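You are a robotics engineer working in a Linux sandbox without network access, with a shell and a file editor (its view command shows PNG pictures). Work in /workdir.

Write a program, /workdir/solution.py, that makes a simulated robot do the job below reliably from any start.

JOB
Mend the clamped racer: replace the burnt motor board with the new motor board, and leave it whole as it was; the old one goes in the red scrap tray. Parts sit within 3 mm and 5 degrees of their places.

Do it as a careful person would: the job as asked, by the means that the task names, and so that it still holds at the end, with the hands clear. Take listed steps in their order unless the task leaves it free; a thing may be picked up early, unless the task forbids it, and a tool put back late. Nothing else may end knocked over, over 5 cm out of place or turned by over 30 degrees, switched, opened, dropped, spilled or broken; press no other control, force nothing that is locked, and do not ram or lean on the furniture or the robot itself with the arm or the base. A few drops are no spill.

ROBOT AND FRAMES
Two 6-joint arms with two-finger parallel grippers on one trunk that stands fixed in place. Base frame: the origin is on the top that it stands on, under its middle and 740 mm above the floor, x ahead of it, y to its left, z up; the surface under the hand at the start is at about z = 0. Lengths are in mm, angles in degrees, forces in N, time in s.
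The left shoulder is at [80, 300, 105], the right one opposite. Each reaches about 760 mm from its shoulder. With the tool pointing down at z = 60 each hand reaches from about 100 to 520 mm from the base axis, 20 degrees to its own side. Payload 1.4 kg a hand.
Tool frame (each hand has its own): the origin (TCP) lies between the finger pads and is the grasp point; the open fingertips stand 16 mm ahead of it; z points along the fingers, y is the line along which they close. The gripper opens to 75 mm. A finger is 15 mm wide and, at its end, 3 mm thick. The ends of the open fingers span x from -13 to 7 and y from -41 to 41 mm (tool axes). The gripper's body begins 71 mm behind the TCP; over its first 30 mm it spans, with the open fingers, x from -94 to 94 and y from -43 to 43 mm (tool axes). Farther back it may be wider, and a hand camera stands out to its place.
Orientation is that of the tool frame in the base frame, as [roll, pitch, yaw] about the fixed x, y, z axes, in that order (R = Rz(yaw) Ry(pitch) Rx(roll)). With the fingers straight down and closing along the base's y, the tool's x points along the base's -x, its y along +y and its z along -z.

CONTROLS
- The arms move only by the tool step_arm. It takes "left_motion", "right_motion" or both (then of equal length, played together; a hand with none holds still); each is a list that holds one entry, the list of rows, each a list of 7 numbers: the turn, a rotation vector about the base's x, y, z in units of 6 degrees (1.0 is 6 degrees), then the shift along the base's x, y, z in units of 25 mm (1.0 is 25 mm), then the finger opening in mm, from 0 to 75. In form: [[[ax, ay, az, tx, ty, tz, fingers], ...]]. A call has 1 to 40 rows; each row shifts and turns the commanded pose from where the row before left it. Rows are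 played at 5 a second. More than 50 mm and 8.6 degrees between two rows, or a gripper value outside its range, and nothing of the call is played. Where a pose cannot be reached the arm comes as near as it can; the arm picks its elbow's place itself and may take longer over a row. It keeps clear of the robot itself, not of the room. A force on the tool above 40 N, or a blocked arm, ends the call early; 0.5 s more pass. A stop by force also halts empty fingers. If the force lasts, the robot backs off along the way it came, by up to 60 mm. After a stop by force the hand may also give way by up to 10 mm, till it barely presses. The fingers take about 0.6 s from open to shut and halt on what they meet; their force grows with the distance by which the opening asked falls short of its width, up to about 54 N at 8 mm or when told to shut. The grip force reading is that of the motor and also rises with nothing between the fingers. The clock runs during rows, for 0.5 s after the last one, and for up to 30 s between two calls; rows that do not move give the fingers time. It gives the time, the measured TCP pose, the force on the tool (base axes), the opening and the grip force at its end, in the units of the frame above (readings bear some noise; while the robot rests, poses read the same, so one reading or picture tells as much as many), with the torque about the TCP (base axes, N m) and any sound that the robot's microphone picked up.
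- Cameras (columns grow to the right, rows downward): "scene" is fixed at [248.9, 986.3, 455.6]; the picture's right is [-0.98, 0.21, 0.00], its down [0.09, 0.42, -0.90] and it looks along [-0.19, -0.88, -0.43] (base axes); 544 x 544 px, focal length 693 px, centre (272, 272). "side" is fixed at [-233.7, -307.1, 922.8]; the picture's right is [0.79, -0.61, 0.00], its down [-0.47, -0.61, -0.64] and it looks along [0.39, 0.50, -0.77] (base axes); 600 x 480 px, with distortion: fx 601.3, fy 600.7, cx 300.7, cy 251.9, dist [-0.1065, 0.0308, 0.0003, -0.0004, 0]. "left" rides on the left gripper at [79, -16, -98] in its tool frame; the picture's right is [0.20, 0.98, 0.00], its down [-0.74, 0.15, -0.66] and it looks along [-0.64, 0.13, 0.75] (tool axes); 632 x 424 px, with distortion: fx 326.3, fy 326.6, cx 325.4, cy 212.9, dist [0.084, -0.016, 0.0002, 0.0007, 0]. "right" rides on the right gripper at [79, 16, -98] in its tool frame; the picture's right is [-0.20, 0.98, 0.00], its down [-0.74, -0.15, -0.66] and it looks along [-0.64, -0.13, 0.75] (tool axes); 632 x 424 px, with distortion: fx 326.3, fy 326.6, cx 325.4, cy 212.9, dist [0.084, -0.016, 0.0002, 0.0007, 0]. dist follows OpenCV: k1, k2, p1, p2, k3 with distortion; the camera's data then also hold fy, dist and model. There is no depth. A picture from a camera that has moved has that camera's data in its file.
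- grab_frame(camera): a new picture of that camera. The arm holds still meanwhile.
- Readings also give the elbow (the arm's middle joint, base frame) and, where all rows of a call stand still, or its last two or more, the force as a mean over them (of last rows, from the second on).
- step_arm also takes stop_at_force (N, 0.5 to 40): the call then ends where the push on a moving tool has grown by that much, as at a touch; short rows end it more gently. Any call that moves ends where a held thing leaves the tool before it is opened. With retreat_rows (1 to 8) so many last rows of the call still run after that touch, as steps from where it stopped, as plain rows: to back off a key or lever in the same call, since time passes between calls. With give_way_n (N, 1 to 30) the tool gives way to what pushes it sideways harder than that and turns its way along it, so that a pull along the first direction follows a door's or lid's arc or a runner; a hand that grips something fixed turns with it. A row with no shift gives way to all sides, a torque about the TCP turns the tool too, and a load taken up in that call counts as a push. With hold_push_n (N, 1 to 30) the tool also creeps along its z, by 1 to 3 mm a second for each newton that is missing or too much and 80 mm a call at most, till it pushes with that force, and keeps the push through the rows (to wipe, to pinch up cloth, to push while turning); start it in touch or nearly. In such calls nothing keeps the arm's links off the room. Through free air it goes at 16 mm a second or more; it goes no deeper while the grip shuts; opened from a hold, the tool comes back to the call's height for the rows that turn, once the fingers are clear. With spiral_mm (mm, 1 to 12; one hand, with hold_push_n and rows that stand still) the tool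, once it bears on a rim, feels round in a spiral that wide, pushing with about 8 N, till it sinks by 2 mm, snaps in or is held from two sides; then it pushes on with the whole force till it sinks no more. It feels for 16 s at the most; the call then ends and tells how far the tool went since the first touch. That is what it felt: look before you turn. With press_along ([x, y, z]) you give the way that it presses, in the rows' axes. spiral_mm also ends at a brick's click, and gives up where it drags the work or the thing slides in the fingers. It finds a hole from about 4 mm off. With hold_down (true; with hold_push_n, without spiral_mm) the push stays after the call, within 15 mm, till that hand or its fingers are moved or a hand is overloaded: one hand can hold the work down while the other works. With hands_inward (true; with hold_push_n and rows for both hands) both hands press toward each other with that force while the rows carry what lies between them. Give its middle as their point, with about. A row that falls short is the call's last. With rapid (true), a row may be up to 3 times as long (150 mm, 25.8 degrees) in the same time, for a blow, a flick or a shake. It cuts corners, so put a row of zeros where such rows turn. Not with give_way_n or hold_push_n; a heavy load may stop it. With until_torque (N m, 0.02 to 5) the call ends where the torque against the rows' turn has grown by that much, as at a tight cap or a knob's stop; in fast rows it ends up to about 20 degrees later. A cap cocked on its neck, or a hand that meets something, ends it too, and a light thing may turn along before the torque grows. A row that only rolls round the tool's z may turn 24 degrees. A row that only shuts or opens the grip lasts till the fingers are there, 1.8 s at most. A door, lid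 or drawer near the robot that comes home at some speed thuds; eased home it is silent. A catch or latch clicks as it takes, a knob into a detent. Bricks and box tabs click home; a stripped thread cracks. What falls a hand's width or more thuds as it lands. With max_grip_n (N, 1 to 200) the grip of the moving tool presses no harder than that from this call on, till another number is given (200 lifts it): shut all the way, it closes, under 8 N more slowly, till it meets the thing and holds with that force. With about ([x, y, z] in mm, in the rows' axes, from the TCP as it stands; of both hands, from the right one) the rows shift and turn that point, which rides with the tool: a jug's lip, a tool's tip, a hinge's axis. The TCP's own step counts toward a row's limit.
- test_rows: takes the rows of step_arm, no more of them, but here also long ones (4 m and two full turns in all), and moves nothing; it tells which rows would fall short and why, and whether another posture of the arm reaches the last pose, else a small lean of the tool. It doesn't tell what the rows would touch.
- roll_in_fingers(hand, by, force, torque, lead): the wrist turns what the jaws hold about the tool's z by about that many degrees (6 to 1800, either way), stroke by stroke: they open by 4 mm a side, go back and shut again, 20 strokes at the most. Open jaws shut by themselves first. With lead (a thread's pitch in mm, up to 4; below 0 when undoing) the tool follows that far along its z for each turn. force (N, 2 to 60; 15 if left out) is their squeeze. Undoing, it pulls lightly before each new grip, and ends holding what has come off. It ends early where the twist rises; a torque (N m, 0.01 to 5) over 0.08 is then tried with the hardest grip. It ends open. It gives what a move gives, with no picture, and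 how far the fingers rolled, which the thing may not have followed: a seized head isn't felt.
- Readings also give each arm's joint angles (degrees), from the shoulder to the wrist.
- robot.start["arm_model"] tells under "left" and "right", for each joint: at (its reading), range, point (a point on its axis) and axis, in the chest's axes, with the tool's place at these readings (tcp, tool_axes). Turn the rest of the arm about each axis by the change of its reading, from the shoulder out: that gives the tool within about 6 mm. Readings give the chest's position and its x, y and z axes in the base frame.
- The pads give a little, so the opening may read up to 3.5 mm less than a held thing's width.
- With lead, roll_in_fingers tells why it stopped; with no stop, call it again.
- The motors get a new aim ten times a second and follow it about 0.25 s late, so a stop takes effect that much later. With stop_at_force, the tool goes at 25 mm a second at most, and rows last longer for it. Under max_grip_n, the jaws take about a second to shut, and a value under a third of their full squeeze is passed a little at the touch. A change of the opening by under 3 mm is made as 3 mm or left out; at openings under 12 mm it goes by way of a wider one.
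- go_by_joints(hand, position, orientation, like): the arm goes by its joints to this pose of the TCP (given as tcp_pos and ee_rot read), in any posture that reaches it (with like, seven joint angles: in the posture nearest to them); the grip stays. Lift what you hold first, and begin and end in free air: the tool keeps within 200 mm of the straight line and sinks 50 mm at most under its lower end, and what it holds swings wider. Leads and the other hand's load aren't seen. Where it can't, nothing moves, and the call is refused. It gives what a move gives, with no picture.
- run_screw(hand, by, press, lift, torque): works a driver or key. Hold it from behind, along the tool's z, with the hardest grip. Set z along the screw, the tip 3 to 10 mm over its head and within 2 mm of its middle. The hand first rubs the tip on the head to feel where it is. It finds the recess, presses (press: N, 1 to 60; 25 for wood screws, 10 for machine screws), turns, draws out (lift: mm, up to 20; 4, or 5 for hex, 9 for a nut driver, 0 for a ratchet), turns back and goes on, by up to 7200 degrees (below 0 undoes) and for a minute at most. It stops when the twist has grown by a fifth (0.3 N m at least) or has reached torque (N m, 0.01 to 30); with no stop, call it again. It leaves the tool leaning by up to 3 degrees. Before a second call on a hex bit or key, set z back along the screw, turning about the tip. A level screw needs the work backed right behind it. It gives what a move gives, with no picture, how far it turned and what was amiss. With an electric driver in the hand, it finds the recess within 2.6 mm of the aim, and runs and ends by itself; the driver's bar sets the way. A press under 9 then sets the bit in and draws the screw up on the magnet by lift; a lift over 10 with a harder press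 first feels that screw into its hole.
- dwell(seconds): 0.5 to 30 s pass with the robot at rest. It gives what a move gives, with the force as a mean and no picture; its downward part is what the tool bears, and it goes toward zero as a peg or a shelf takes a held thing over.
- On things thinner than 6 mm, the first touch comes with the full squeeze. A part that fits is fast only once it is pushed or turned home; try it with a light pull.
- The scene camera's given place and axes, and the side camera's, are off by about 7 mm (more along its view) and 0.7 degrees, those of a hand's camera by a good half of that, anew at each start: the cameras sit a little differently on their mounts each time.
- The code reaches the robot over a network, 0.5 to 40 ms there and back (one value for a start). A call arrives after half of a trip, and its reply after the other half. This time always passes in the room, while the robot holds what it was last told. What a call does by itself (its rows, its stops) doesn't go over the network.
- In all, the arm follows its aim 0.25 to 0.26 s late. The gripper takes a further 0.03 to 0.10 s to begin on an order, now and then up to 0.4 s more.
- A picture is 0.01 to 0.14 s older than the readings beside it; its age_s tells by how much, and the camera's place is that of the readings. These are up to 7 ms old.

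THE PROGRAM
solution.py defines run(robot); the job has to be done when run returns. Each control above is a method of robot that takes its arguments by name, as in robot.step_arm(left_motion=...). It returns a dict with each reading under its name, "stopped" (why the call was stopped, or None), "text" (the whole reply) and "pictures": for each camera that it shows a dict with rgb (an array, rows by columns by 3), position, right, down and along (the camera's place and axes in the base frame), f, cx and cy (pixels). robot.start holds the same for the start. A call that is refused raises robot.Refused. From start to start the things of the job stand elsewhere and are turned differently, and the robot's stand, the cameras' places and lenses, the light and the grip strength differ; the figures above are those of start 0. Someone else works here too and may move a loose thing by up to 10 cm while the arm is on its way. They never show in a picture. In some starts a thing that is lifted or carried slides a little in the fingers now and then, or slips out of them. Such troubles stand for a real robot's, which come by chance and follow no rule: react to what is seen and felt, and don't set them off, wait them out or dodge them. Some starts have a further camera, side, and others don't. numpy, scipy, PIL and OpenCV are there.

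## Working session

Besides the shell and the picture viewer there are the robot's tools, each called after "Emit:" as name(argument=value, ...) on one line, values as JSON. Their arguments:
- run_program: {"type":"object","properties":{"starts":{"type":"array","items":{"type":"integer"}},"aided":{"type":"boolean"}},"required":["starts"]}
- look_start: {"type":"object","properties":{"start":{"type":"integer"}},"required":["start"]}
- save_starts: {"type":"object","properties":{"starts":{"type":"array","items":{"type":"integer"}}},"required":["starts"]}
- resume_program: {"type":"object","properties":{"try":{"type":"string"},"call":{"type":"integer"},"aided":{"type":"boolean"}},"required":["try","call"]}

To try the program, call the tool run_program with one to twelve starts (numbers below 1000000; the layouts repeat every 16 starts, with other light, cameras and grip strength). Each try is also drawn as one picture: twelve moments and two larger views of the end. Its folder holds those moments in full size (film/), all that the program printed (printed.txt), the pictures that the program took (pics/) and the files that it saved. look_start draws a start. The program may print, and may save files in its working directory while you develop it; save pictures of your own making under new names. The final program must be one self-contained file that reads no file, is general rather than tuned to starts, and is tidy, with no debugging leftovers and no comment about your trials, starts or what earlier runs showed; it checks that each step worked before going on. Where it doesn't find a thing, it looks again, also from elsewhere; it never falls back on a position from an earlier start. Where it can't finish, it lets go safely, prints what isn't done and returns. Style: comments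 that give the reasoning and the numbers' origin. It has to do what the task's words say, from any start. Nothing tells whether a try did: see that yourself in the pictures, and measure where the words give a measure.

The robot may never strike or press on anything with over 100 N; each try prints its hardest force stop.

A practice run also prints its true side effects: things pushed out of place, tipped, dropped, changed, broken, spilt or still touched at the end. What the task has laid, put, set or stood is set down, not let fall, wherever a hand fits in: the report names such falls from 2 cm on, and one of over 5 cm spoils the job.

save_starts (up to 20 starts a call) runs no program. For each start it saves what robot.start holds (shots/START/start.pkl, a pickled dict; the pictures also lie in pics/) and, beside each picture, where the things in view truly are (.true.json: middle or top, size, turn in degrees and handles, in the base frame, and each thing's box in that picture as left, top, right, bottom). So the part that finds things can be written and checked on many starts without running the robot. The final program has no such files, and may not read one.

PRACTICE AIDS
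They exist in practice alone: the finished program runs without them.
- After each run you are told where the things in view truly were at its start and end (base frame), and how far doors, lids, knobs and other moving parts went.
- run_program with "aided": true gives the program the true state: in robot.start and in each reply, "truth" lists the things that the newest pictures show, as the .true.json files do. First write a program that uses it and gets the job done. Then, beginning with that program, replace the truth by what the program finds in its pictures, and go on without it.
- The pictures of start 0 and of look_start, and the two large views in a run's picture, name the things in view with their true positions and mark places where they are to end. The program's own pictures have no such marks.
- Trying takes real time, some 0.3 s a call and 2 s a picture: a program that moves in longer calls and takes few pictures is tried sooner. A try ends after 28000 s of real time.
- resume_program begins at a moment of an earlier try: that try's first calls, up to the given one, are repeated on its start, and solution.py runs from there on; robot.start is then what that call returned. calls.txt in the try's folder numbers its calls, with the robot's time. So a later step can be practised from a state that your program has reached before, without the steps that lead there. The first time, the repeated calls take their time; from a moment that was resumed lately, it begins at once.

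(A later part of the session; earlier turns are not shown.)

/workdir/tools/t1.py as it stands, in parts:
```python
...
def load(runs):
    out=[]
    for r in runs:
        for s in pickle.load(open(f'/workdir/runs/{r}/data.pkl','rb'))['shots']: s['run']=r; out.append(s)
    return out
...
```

Emit:
run_program(starts=[2000,2001,2002,2003,2004,2005,2006,2007,2008,2009,2010,2011])

```text
start 2000: the program ran to its end; ended at 289 s after 176 calls; force stops 0; side effects: none; picture: runs/040_start2000/film.png
truly, at the start (base frame, mm): new motor board middle [151.0, 14.0, 5.0], turned -95.0 degrees; drone canopy middle [197.0, 160.0, 58.0], turned -90.0 degrees; red scrap tray top [200.0, 450.0, 4.0], turned -90.0 degrees; leaflet middle [404.0, 237.0, 133.0], turned -92.0 degrees; glue gun middle [565.0, -360.0, 18.0], turned -86.0 degrees; scrap tray middle [200.0, 450.0, 13.0], turned -90.0 degrees
truly, at the end (base frame, mm): new motor board middle [205.0, 160.0, 49.0], turned -90.0 degrees; drone canopy middle [197.0, 160.0, 58.0], turned -90.0 degrees; burnt motor board middle [197.0, 450.0, 9.0], turned -90.0 degrees; red scrap tray top [200.0, 450.0, 4.0], turned -90.0 degrees; scrap tray middle [200.0, 450.0, 13.0], turned -90.0 degrees; leaflet middle [404.0, 237.0, 133.0], turned -92.0 degrees; glue gun middle [565.0, -360.0, 18.0], turned -86.0 degrees
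Done: the new motor board is in the racer, the burnt one in the tray.

start 2001: the program ran to its end; ended at 314 s after 189 calls; force stops 0; side effects: none; picture: runs/040_start2001/film.png
truly, at the start (base frame, mm): new motor board middle [197.0, -140.0, 5.0], turned 102.0 degrees; drone canopy middle [197.0, 60.0, 58.0], turned -90.0 degrees; red scrap tray top [200.0, 350.0, 4.0], turned -90.0 degrees; scrap tray middle [200.0, 350.0, 13.0], turned -90.0 degrees; leaflet middle [495.0, 112.0, 133.0], turned -81.0 degrees; glue gun middle [565.0, -460.0, 18.0], turned -86.0 degrees; duct tape middle [565.0, 580.0, 24.0], turned -94.0 degrees
truly, at the end (base frame, mm): new motor board middle [205.0, 60.0, 49.0], turned -90.0 degrees; drone canopy middle [197.0, 60.0, 58.0], turned -90.0 degrees; burnt motor board middle [197.0, 363.0, 9.0], turned 1.0 degrees; red scrap tray top [200.0, 350.0, 4.0], turned -90.0 degrees; scrap tray middle [200.0, 350.0, 13.0], turned -90.0 degrees; leaflet middle [490.0, 52.0, 133.0], turned -75.0 degrees; glue gun middle [565.0, -460.0, 18.0], turned -86.0 degrees; duct tape middle [565.0, 580.0, 24.0], turned -94.0 degrees
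the flight controller is not seen where it was; trying again
Done: the new motor board is in the racer, the burnt one in the tray.

start 2002: the program ran to its end; ended at 282 s after 187 calls; force stops 0; side effects: none; picture: runs/040_start2002/film.png
truly, at the start (base frame, mm): new motor board middle [101.0, -67.0, 5.0], turned -115.0 degrees; drone canopy middle [197.0, 160.0, 58.0], turned -90.0 degrees; red scrap tray top [200.0, 450.0, 4.0], turned -90.0 degrees; leaflet middle [541.0, 255.0, 133.0], turned -99.0 degrees; glue gun middle [565.0, -360.0, 18.0], turned -86.0 degrees; scrap tray middle [200.0, 450.0, 13.0], turned -90.0 degrees; duct tape middle [565.0, 680.0, 24.0], turned -94.0 degrees
truly, at the end (base frame, mm): new motor board middle [205.0, 160.0, 49.0], turned -90.0 degrees; drone canopy middle [197.0, 160.0, 58.0], turned -90.0 degrees; burnt motor board middle [195.0, 453.0, 9.0], turned -90.0 degrees; red scrap tray top [200.0, 450.0, 4.0], turned -90.0 degrees; scrap tray middle [200.0, 450.0, 13.0], turned -90.0 degrees; leaflet middle [541.0, 255.0, 133.0], turned -99.0 degrees; glue gun middle [565.0, -360.0, 18.0], turned -86.0 degrees
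Done: the new motor board is in the racer, the burnt one in the tray.

start 2003: the program ran to its end; ended at 299 s after 177 calls; force stops 0; side effects: none; picture: runs/040_start2003/film.png
truly, at the start (base frame, mm): new motor board middle [244.0, -164.0, 5.0], turned 82.0 degrees; drone canopy middle [197.0, 60.0, 58.0], turned -90.0 degrees; red scrap tray top [200.0, 350.0, 4.0], turned -90.0 degrees; leaflet middle [499.0, 157.0, 133.0], turned -109.0 degrees; scrap tray middle [200.0, 350.0, 13.0], turned -90.0 degrees; glue gun middle [565.0, -460.0, 18.0], turned -86.0 degrees; duct tape middle [565.0, 580.0, 24.0], turned -94.0 degrees
truly, at the end (base frame, mm): new motor board middle [205.0, 60.0, 49.0], turned -90.0 degrees; drone canopy middle [197.0, 60.0, 58.0], turned -90.0 degrees; burnt motor board middle [198.0, 363.0, 9.0], turned 0.0 degrees; red scrap tray top [200.0, 350.0, 4.0], turned -90.0 degrees; scrap tray middle [200.0, 350.0, 13.0], turned -90.0 degrees; leaflet middle [499.0, 157.0, 133.0], turned -109.0 degrees; glue gun middle [565.0, -460.0, 18.0], turned -86.0 degrees; duct tape middle [565.0, 580.0, 24.0], turned -94.0 degrees
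Done: the new motor board is in the racer, the burnt one in the tray.

start 2004: the program ran to its end; ended at 257 s after 164 calls; force stops 0; side effects: none; picture: runs/040_start2004/film.png
truly, at the start (base frame, mm): new motor board middle [168.0, -59.0, 5.0], turned -96.0 degrees; drone canopy middle [197.0, 60.0, 58.0], turned -90.0 degrees; red scrap tray top [200.0, 350.0, 4.0], turned -90.0 degrees; leaflet middle [496.0, 31.0, 133.0], turned -86.0 degrees; scrap tray middle [200.0, 350.0, 13.0], turned -90.0 degrees; glue gun middle [565.0, -460.0, 18.0], turned -86.0 degrees; duct tape middle [565.0, 580.0, 24.0], turned -94.0 degrees
truly, at the end (base frame, mm): new motor board middle [205.0, 60.0, 49.0], turned -90.0 degrees; drone canopy middle [197.0, 60.0, 58.0], turned -89.0 degrees; burnt motor board middle [199.0, 362.0, 9.0], turned -106.0 degrees; red scrap tray top [200.0, 350.0, 4.0], turned -90.0 degrees; scrap tray middle [200.0, 350.0, 13.0], turned -90.0 degrees; glue gun middle [565.0, -460.0, 18.0], turned -86.0 degrees; leaflet middle [496.0, 31.0, 133.0], turned -86.0 degrees
Done: the new motor board is in the racer, the burnt one in the tray.

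start 2005: the program ran to its end; ended at 296 s after 186 calls; force stops 0; side effects: none; picture: runs/040_start2005/film.png
truly, at the start (base frame, mm): new motor board middle [126.0, -192.0, 5.0], turned -30.0 degrees; drone canopy middle [247.0, 60.0, 58.0], turned -90.0 degrees; red scrap tray top [250.0, 350.0, 4.0], turned -90.0 degrees; scrap tray middle [250.0, 350.0, 13.0], turned -90.0 degrees; leaflet middle [505.0, 179.0, 133.0], turned -86.0 degrees; glue gun middle [615.0, -460.0, 18.0], turned -86.0 degrees; duct tape middle [615.0, 580.0, 24.0], turned -94.0 degrees
truly, at the end (base frame, mm): new motor board middle [255.0, 60.0, 49.0], turned -90.0 degrees; drone canopy middle [247.0, 60.0, 58.0], turned -90.0 degrees; burnt motor board middle [248.0, 352.0, 9.0], turned -90.0 degrees; red scrap tray top [250.0, 350.0, 4.0], turned -90.0 degrees; scrap tray middle [250.0, 350.0, 13.0], turned -90.0 degrees; leaflet middle [505.0, 179.0, 133.0], turned -86.0 degrees; glue gun middle [615.0, -460.0, 18.0], turned -86.0 degrees
Done: the new motor board is in the racer, the burnt one in the tray.

start 2006: the program ran to its end; ended at 367 s after 229 calls; force stops 0; side effects: none; picture: runs/040_start2006/film.png
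truly, at the start (base frame, mm): new motor board middle [67.0, -147.0, 5.0], turned 74.0 degrees; drone canopy middle [197.0, 60.0, 58.0], turned -90.0 degrees; red scrap tray top [200.0, 350.0, 4.0], turned -90.0 degrees; scrap tray middle [200.0, 350.0, 13.0], turned -90.0 degrees; glue gun middle [565.0, -460.0, 18.0], turned -86.0 degrees; leaflet middle [450.0, -11.0, 133.0], turned -92.0 degrees; duct tape middle [565.0, 580.0, 24.0], turned -94.0 degrees
truly, at the end (base frame, mm): new motor board middle [205.0, 60.0, 49.0], turned -90.0 degrees; drone canopy middle [197.0, 60.0, 58.0], turned -89.0 degrees; burnt motor board middle [195.0, 361.0, 9.0], turned -106.0 degrees; red scrap tray top [200.0, 350.0, 4.0], turned -90.0 degrees; scrap tray middle [200.0, 350.0, 13.0], turned -90.0 degrees; leaflet middle [450.0, -11.0, 133.0], turned -92.0 degrees; glue gun middle [565.0, -460.0, 18.0], turned -86.0 degrees; duct tape middle [565.0, 580.0, 24.0], turned -94.0 degrees
the new motor board lies otherwise than planned for; trying again
the canopy is not seen where it was; trying again
Done: the new motor board is in the racer, the burnt one in the tray.

start 2007: the program ran to its end; ended at 265 s after 174 calls; force stops 0; side effects: none; picture: runs/040_start2007/film.png
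truly, at the start (base frame, mm): new motor board middle [161.0, -100.0, 5.0], turned 120.0 degrees; drone canopy middle [247.0, 60.0, 58.0], turned -90.0 degrees; red scrap tray top [250.0, 350.0, 4.0], turned -90.0 degrees; scrap tray middle [250.0, 350.0, 13.0], turned -90.0 degrees; glue gun middle [615.0, -460.0, 18.0], turned -86.0 degrees; leaflet middle [499.0, 65.0, 133.0], turned -76.0 degrees
truly, at the end (base frame, mm): new motor board middle [255.0, 61.0, 49.0], turned -90.0 degrees; drone canopy middle [247.0, 60.0, 58.0], turned -90.0 degrees; burnt motor board middle [244.0, 352.0, 9.0], turned -90.0 degrees; red scrap tray top [250.0, 350.0, 4.0], turned -90.0 degrees; scrap tray middle [250.0, 350.0, 13.0], turned -90.0 degrees; leaflet middle [499.0, 65.0, 133.0], turned -76.0 degrees; glue gun middle [615.0, -460.0, 18.0], turned -86.0 degrees
Done: the new motor board is in the racer, the burnt one in the tray.

start 2008: the program ran to its end; ended at 303 s after 197 calls; force stops 0; side effects: none; picture: runs/040_start2008/film.png
truly, at the start (base frame, mm): new motor board middle [242.0, -216.0, 5.0], turned 87.0 degrees; drone canopy middle [247.0, 60.0, 58.0], turned -90.0 degrees; red scrap tray top [250.0, 350.0, 4.0], turned -90.0 degrees; scrap tray middle [250.0, 350.0, 13.0], turned -90.0 degrees; leaflet middle [580.0, 153.0, 133.0], turned -98.0 degrees; glue gun middle [615.0, -460.0, 18.0], turned -86.0 degrees; duct tape middle [615.0, 580.0, 24.0], turned -94.0 degrees
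truly, at the end (base frame, mm): new motor board middle [255.0, 60.0, 49.0], turned -90.0 degrees; drone canopy middle [247.0, 60.0, 58.0], turned -90.0 degrees; burnt motor board middle [245.0, 350.0, 9.0], turned -90.0 degrees; red scrap tray top [250.0, 350.0, 4.0], turned -90.0 degrees; scrap tray middle [250.0, 350.0, 13.0], turned -90.0 degrees; leaflet middle [580.0, 153.0, 133.0], turned -98.0 degrees; glue gun middle [615.0, -460.0, 18.0], turned -86.0 degrees
the new motor board left the fingers; trying again
Done: the new motor board is in the racer, the burnt one in the tray.

start 2009: the program ran to its end; ended at 293 s after 189 calls; force stops 0; side effects: none; picture: runs/040_start2009/film.png
truly, at the start (base frame, mm): new motor board middle [174.0, -63.0, 5.0], turned 50.0 degrees; drone canopy middle [197.0, 60.0, 58.0], turned -90.0 degrees; red scrap tray top [200.0, 350.0, 4.0], turned -90.0 degrees; scrap tray middle [200.0, 350.0, 13.0], turned -90.0 degrees; glue gun middle [565.0, -460.0, 18.0], turned -86.0 degrees; leaflet middle [492.0, 44.0, 133.0], turned -97.0 degrees; duct tape middle [565.0, 580.0, 24.0], turned -94.0 degrees
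truly, at the end (base frame, mm): new motor board middle [205.0, 60.0, 49.0], turned -90.0 degrees; drone canopy middle [197.0, 60.0, 58.0], turned -90.0 degrees; burnt motor board middle [196.0, 363.0, 9.0], turned -105.0 degrees; red scrap tray top [200.0, 350.0, 4.0], turned -90.0 degrees; scrap tray middle [200.0, 350.0, 13.0], turned -90.0 degrees; leaflet middle [492.0, 44.0, 133.0], turned -97.0 degrees; glue gun middle [565.0, -460.0, 18.0], turned -86.0 degrees
Done: the new motor board is in the racer, the burnt one in the tray.

start 2010: the program ran to its end; ended at 227 s after 148 calls; force stops 0; side effects: none; picture: runs/040_start2010/film.png
truly, at the start (base frame, mm): new motor board middle [140.0, -126.0, 5.0], turned -166.0 degrees; drone canopy middle [247.0, 160.0, 58.0], turned -90.0 degrees; red scrap tray top [250.0, 450.0, 4.0], turned -90.0 degrees; leaflet middle [519.0, 266.0, 133.0], turned -107.0 degrees; scrap tray middle [250.0, 450.0, 13.0], turned -90.0 degrees; glue gun middle [615.0, -360.0, 18.0], turned -86.0 degrees
truly, at the end (base frame, mm): new motor board middle [255.0, 160.0, 49.0], turned -90.0 degrees; drone canopy middle [247.0, 160.0, 58.0], turned -90.0 degrees; burnt motor board middle [247.0, 449.0, 9.0], turned -90.0 degrees; red scrap tray top [250.0, 450.0, 4.0], turned -90.0 degrees; scrap tray middle [250.0, 450.0, 13.0], turned -90.0 degrees; leaflet middle [519.0, 266.0, 133.0], turned -107.0 degrees; glue gun middle [615.0, -360.0, 18.0], turned -86.0 degrees
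Done: the new motor board is in the racer, the burnt one in the tray.

start 2011: the program ran to its end; ended at 282 s after 179 calls; force stops 0; side effects: none; picture: runs/040_start2011/film.png
truly, at the start (base frame, mm): new motor board middle [237.0, -88.0, 5.0], turned -28.0 degrees; drone canopy middle [197.0, 60.0, 58.0], turned -90.0 degrees; red scrap tray top [200.0, 350.0, 4.0], turned -90.0 degrees; scrap tray middle [200.0, 350.0, 13.0], turned -90.0 degrees; leaflet middle [524.0, -74.0, 133.0], turned -83.0 degrees; glue gun middle [565.0, -460.0, 18.0], turned -86.0 degrees; duct tape middle [565.0, 580.0, 24.0], turned -94.0 degrees
truly, at the end (base frame, mm): new motor board middle [205.0, 60.0, 49.0], turned -90.0 degrees; drone canopy middle [197.0, 60.0, 58.0], turned -90.0 degrees; burnt motor board middle [195.0, 361.0, 9.0], turned -105.0 degrees; red scrap tray top [200.0, 350.0, 4.0], turned -90.0 degrees; scrap tray middle [200.0, 350.0, 13.0], turned -90.0 degrees; leaflet middle [524.0, -74.0, 133.0], turned -83.0 degrees; glue gun middle [565.0, -460.0, 18.0], turned -86.0 degrees; duct tape middle [565.0, 580.0, 24.0], turned -94.0 degrees
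Done: the new motor board is in the racer, the burnt one in the tray.
```

View /workdir/runs/040_start2001/film.png

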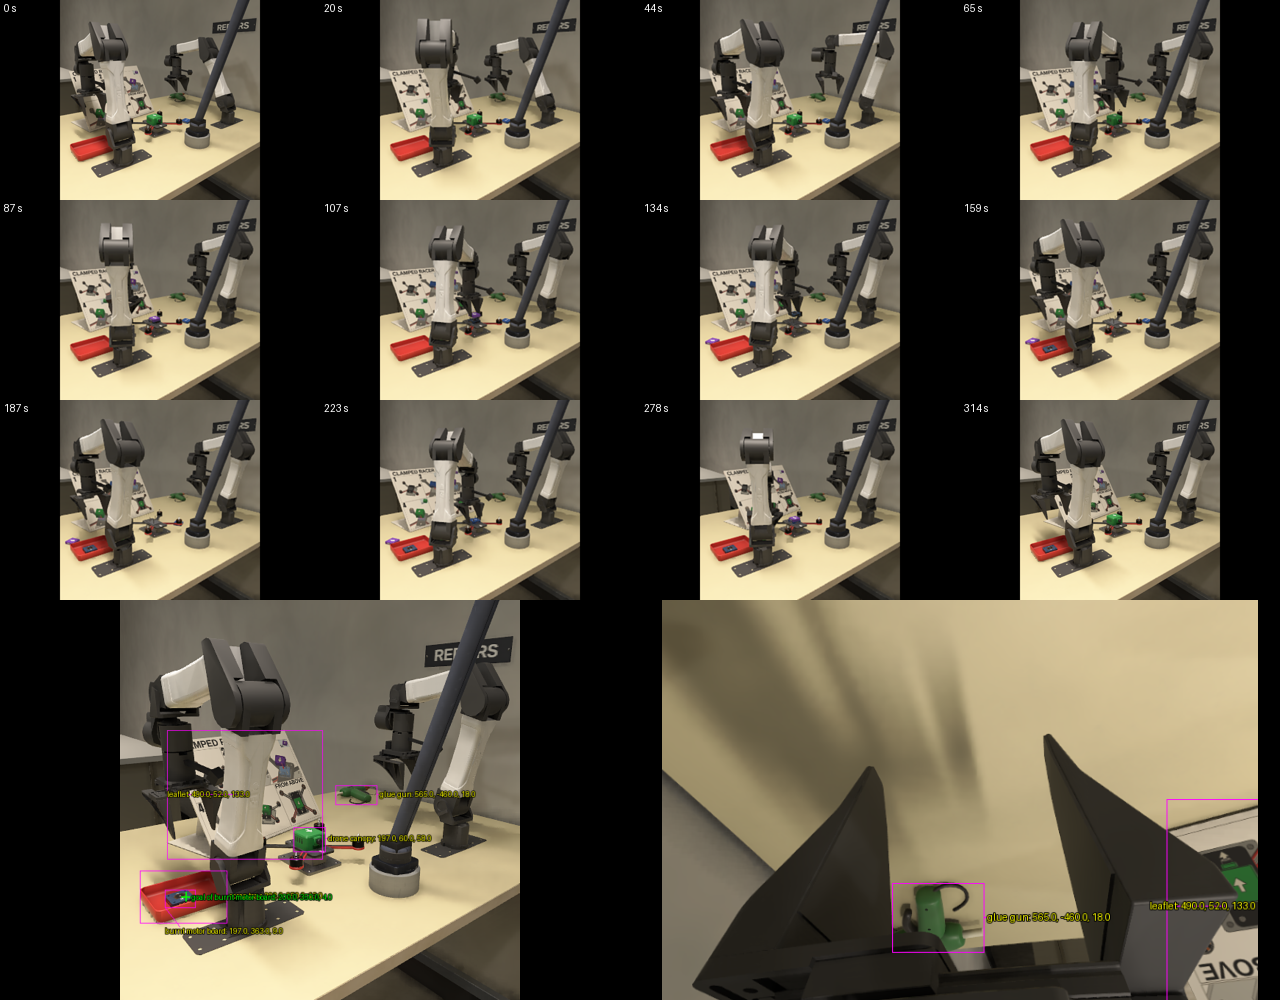

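View /workdir/runs/040_start2008/film.png

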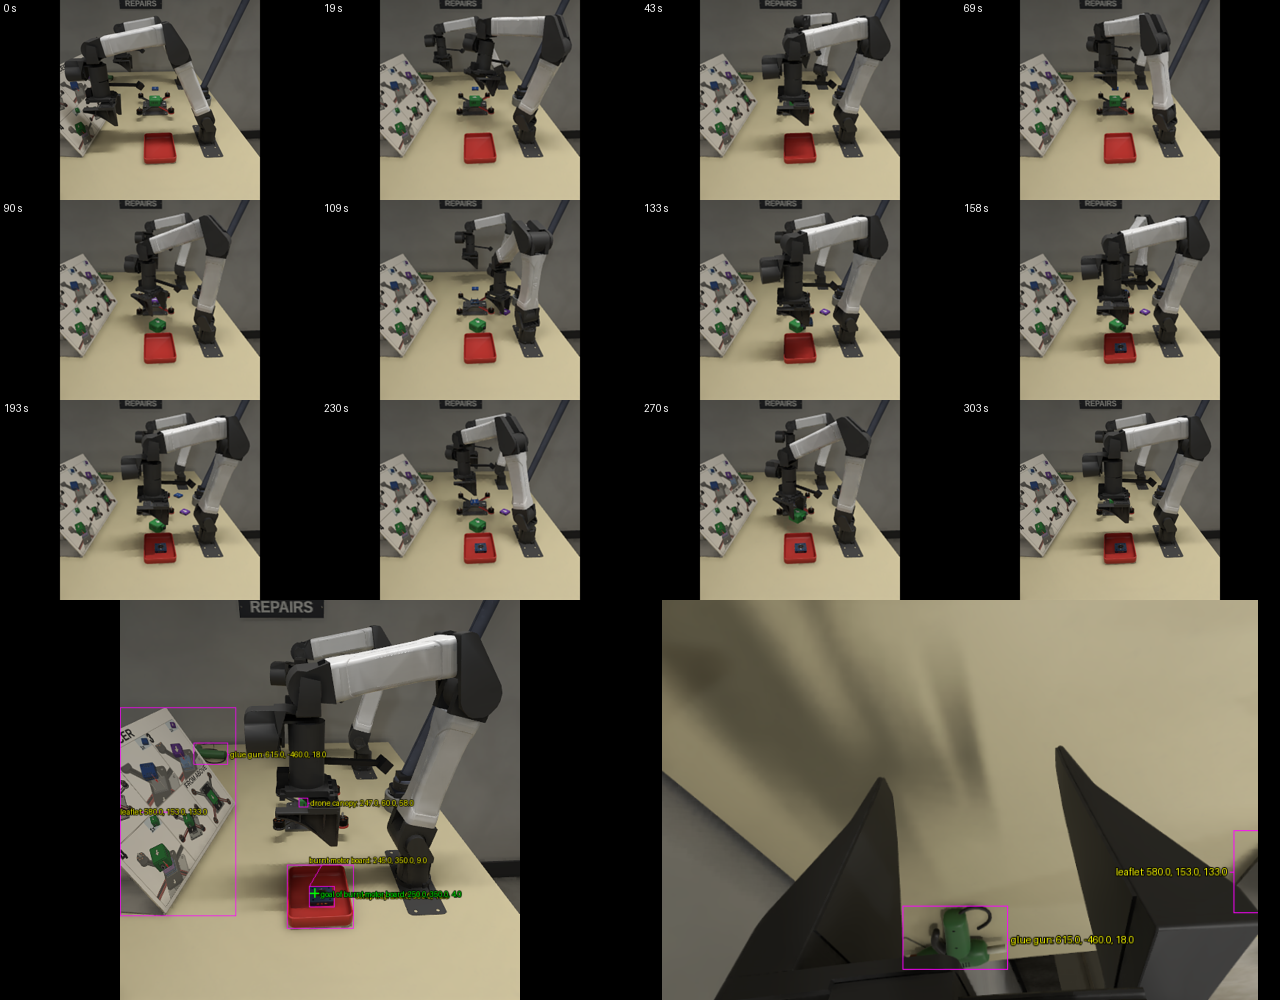

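```bash
cd /workdir && ls runs/040_start2001 runs/040_start2001/film; python - <<'E'
import glob,json,numpy as np
# how near did either hand's camera come to the leaflet's first place in start 2001?
for f in sorted(glob.glob('runs/040_start2001/pics/*_left.json')+glob.glob('runs/040_start2001/pics/*_right.json')):
    d=json.load(open(f)); p=np.array(d['position'])
    print(f.split('/')[-1][:-5],p.round(),end=' | ')
E
```

```text
runs/040_start2001:
calls.txt
film
film.png
pics
printed.txt
solution.py

runs/040_start2001/film:
00_0s.png
01_20s.png
02_44s.png
03_65s.png
04_87s.png
05_107s.png
06_134s.png
07_159s.png
08_187s.png
09_223s.png
10_278s.png
11_314s.png
000_left [228. 281. 218.] | 000_right [ 322. -280.  220.] | 002_left [213. 223. 228.] | 005_left [157. 413. 237.] | 007_left [184. 359. 206.] | 010_left [156. 226. 260.] | 013_left [131. 105. 245.] | 017_right [ 215. -221.  225.] | 020_right [ 156. -412.  238.] | 022_right [ 183. -359.  206.] | 025_right [ 158. -226.  260.] | 028_right [ 128. -105.  244.] | 033_left [258. 140. 228.] | 035_left [132. 140. 226.] | 038_left [ 96.  17. 231.] | 041_left [117.  42. 248.] | 044_left [121.  42. 200.] | 058_left [170. 278. 193.] | 060_left [120.  43. 237.] | 064_left [119.  41. 188.] | 078_left [242. 346. 168.] | 080_left [117.  44. 226.] | 084_left [119.  42. 178.] | 091_left [ 99. 349. 230.] | 099_left [202. 288. 177.] | 100_left [202. 288. 177.] | 107_right [ 114. -138.  179.] | 110_right [ 114. -134.  131.] | 123_right [ 115. -107.  170.] | 129_left [252. -32. 184.] | 134_left [249. -40. 131.] | 143_left [118.  41. 209.] | 145_left [122.  42. 198.] | 147_left [125.  41. 193.] | 149_left [124.  41. 191.] | 151_left [125.  41. 193.] | 157_left [120.  46. 218.] | 160_left [244. 345. 176.] | 164_left [244. 351. 129.] |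 166_left [242. 350. 196.] | 169_left [308. 341. 179.] | 172_left [312. 340. 128.] | 179_left [118.  44. 210.] | 181_left [119.  43. 193.] | 183_left [119.  42. 189.] | 188_left [119.  44. 226.] | 191_left [172. 280. 204.] | 194_left [172. 279. 152.] | 201_left [119.  42. 219.] | 203_left [115.  40. 200.] | 205_left [114.  42. 179.] | 207_left [115.  41. 177.] | 209_left [115.  42. 175.] | 215_left [113.  44. 237.] | 
```

```bash
cd /workdir && python - <<'E'
import cv2,glob,numpy as np
fs=sorted(glob.glob('runs/040_start2001/film/*.png'))
ims=[]
for f in fs:
    im=cv2.imread(f)[120:420,0:300].copy(); cv2.putText(im,f.split('_')[-1][:-4],(5,20),0,.6,(0,255,255),2); ims.append(im)
cv2.imwrite('/tmp/m.png',np.vstack([np.hstack(ims[i:i+4]) for i in range(0,12,4)]))
E
cat runs/040_start2008/calls.txt | sed -n 95,135p | tr '\n' ';'; ls runs/040_start2008/pics | grep png | tr '\n' ' '
```

```text
95 160.1 s grab_frame;96 164.5 s test_rows;97 165.4 s step_arm;98 165.4 s grab_frame;99 169.4 s step_arm;100 169.4 s grab_frame;101 172.1 s step_arm;102 173.4 s step_arm;103 173.8 s test_rows;104 175.0 s step_arm;105 175.7 s step_arm;106 177.5 s step_arm;107 178.2 s step_arm;108 180.6 s step_arm;109 181.8 s step_arm;110 183.1 s step_arm;111 184.6 s step_arm;112 184.6 s grab_frame;113 192.9 s step_arm;114 193.0 s test_rows;115 198.1 s step_arm;116 198.1 s grab_frame;117 202.1 s step_arm;118 202.8 s step_arm;119 203.5 s step_arm;120 203.5 s grab_frame;121 206.2 s step_arm;122 207.1 s step_arm;123 208.4 s step_arm;124 210.2 s step_arm;125 211.0 s step_arm;126 216.1 s step_arm;127 216.1 s grab_frame;128 217.9 s step_arm;129 217.9 s grab_frame;130 219.5 s step_arm;131 219.5 s grab_frame;132 221.0 s step_arm;133 221.0 s grab_frame;134 223.5 s step_arm;135 224.8 s step_arm;000_left.png 000_right.png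 000_scene.png 000_side.png 002_left.png 005_left.png 007_left.png 010_left.png 013_left.png 017_right.png 019_right.png 022_right.png 024_right.png 027_right.png 031_left.png 034_left.png 036_left.png 039_left.png 042_left.png 056_left.png 058_left.png 062_left.png 076_left.png 078_left.png 082_left.png 089_left.png 098_left.png 099_left.png 103_right.png 107_right.png 116_right.png 119_right.png 122_right.png 135_right.png 140_left.png 145_left.png 153_left.png 155_left.png 157_left.png 159_left.png 163_left.png 167_left.png 171_left.png 179_left.png 181_left.png 183_left.png 187_left.png 191_left.png 194_left.png 202_left.png 204_left.png 206_left.png 210_left.png 212_left.png 218_left.png 
```

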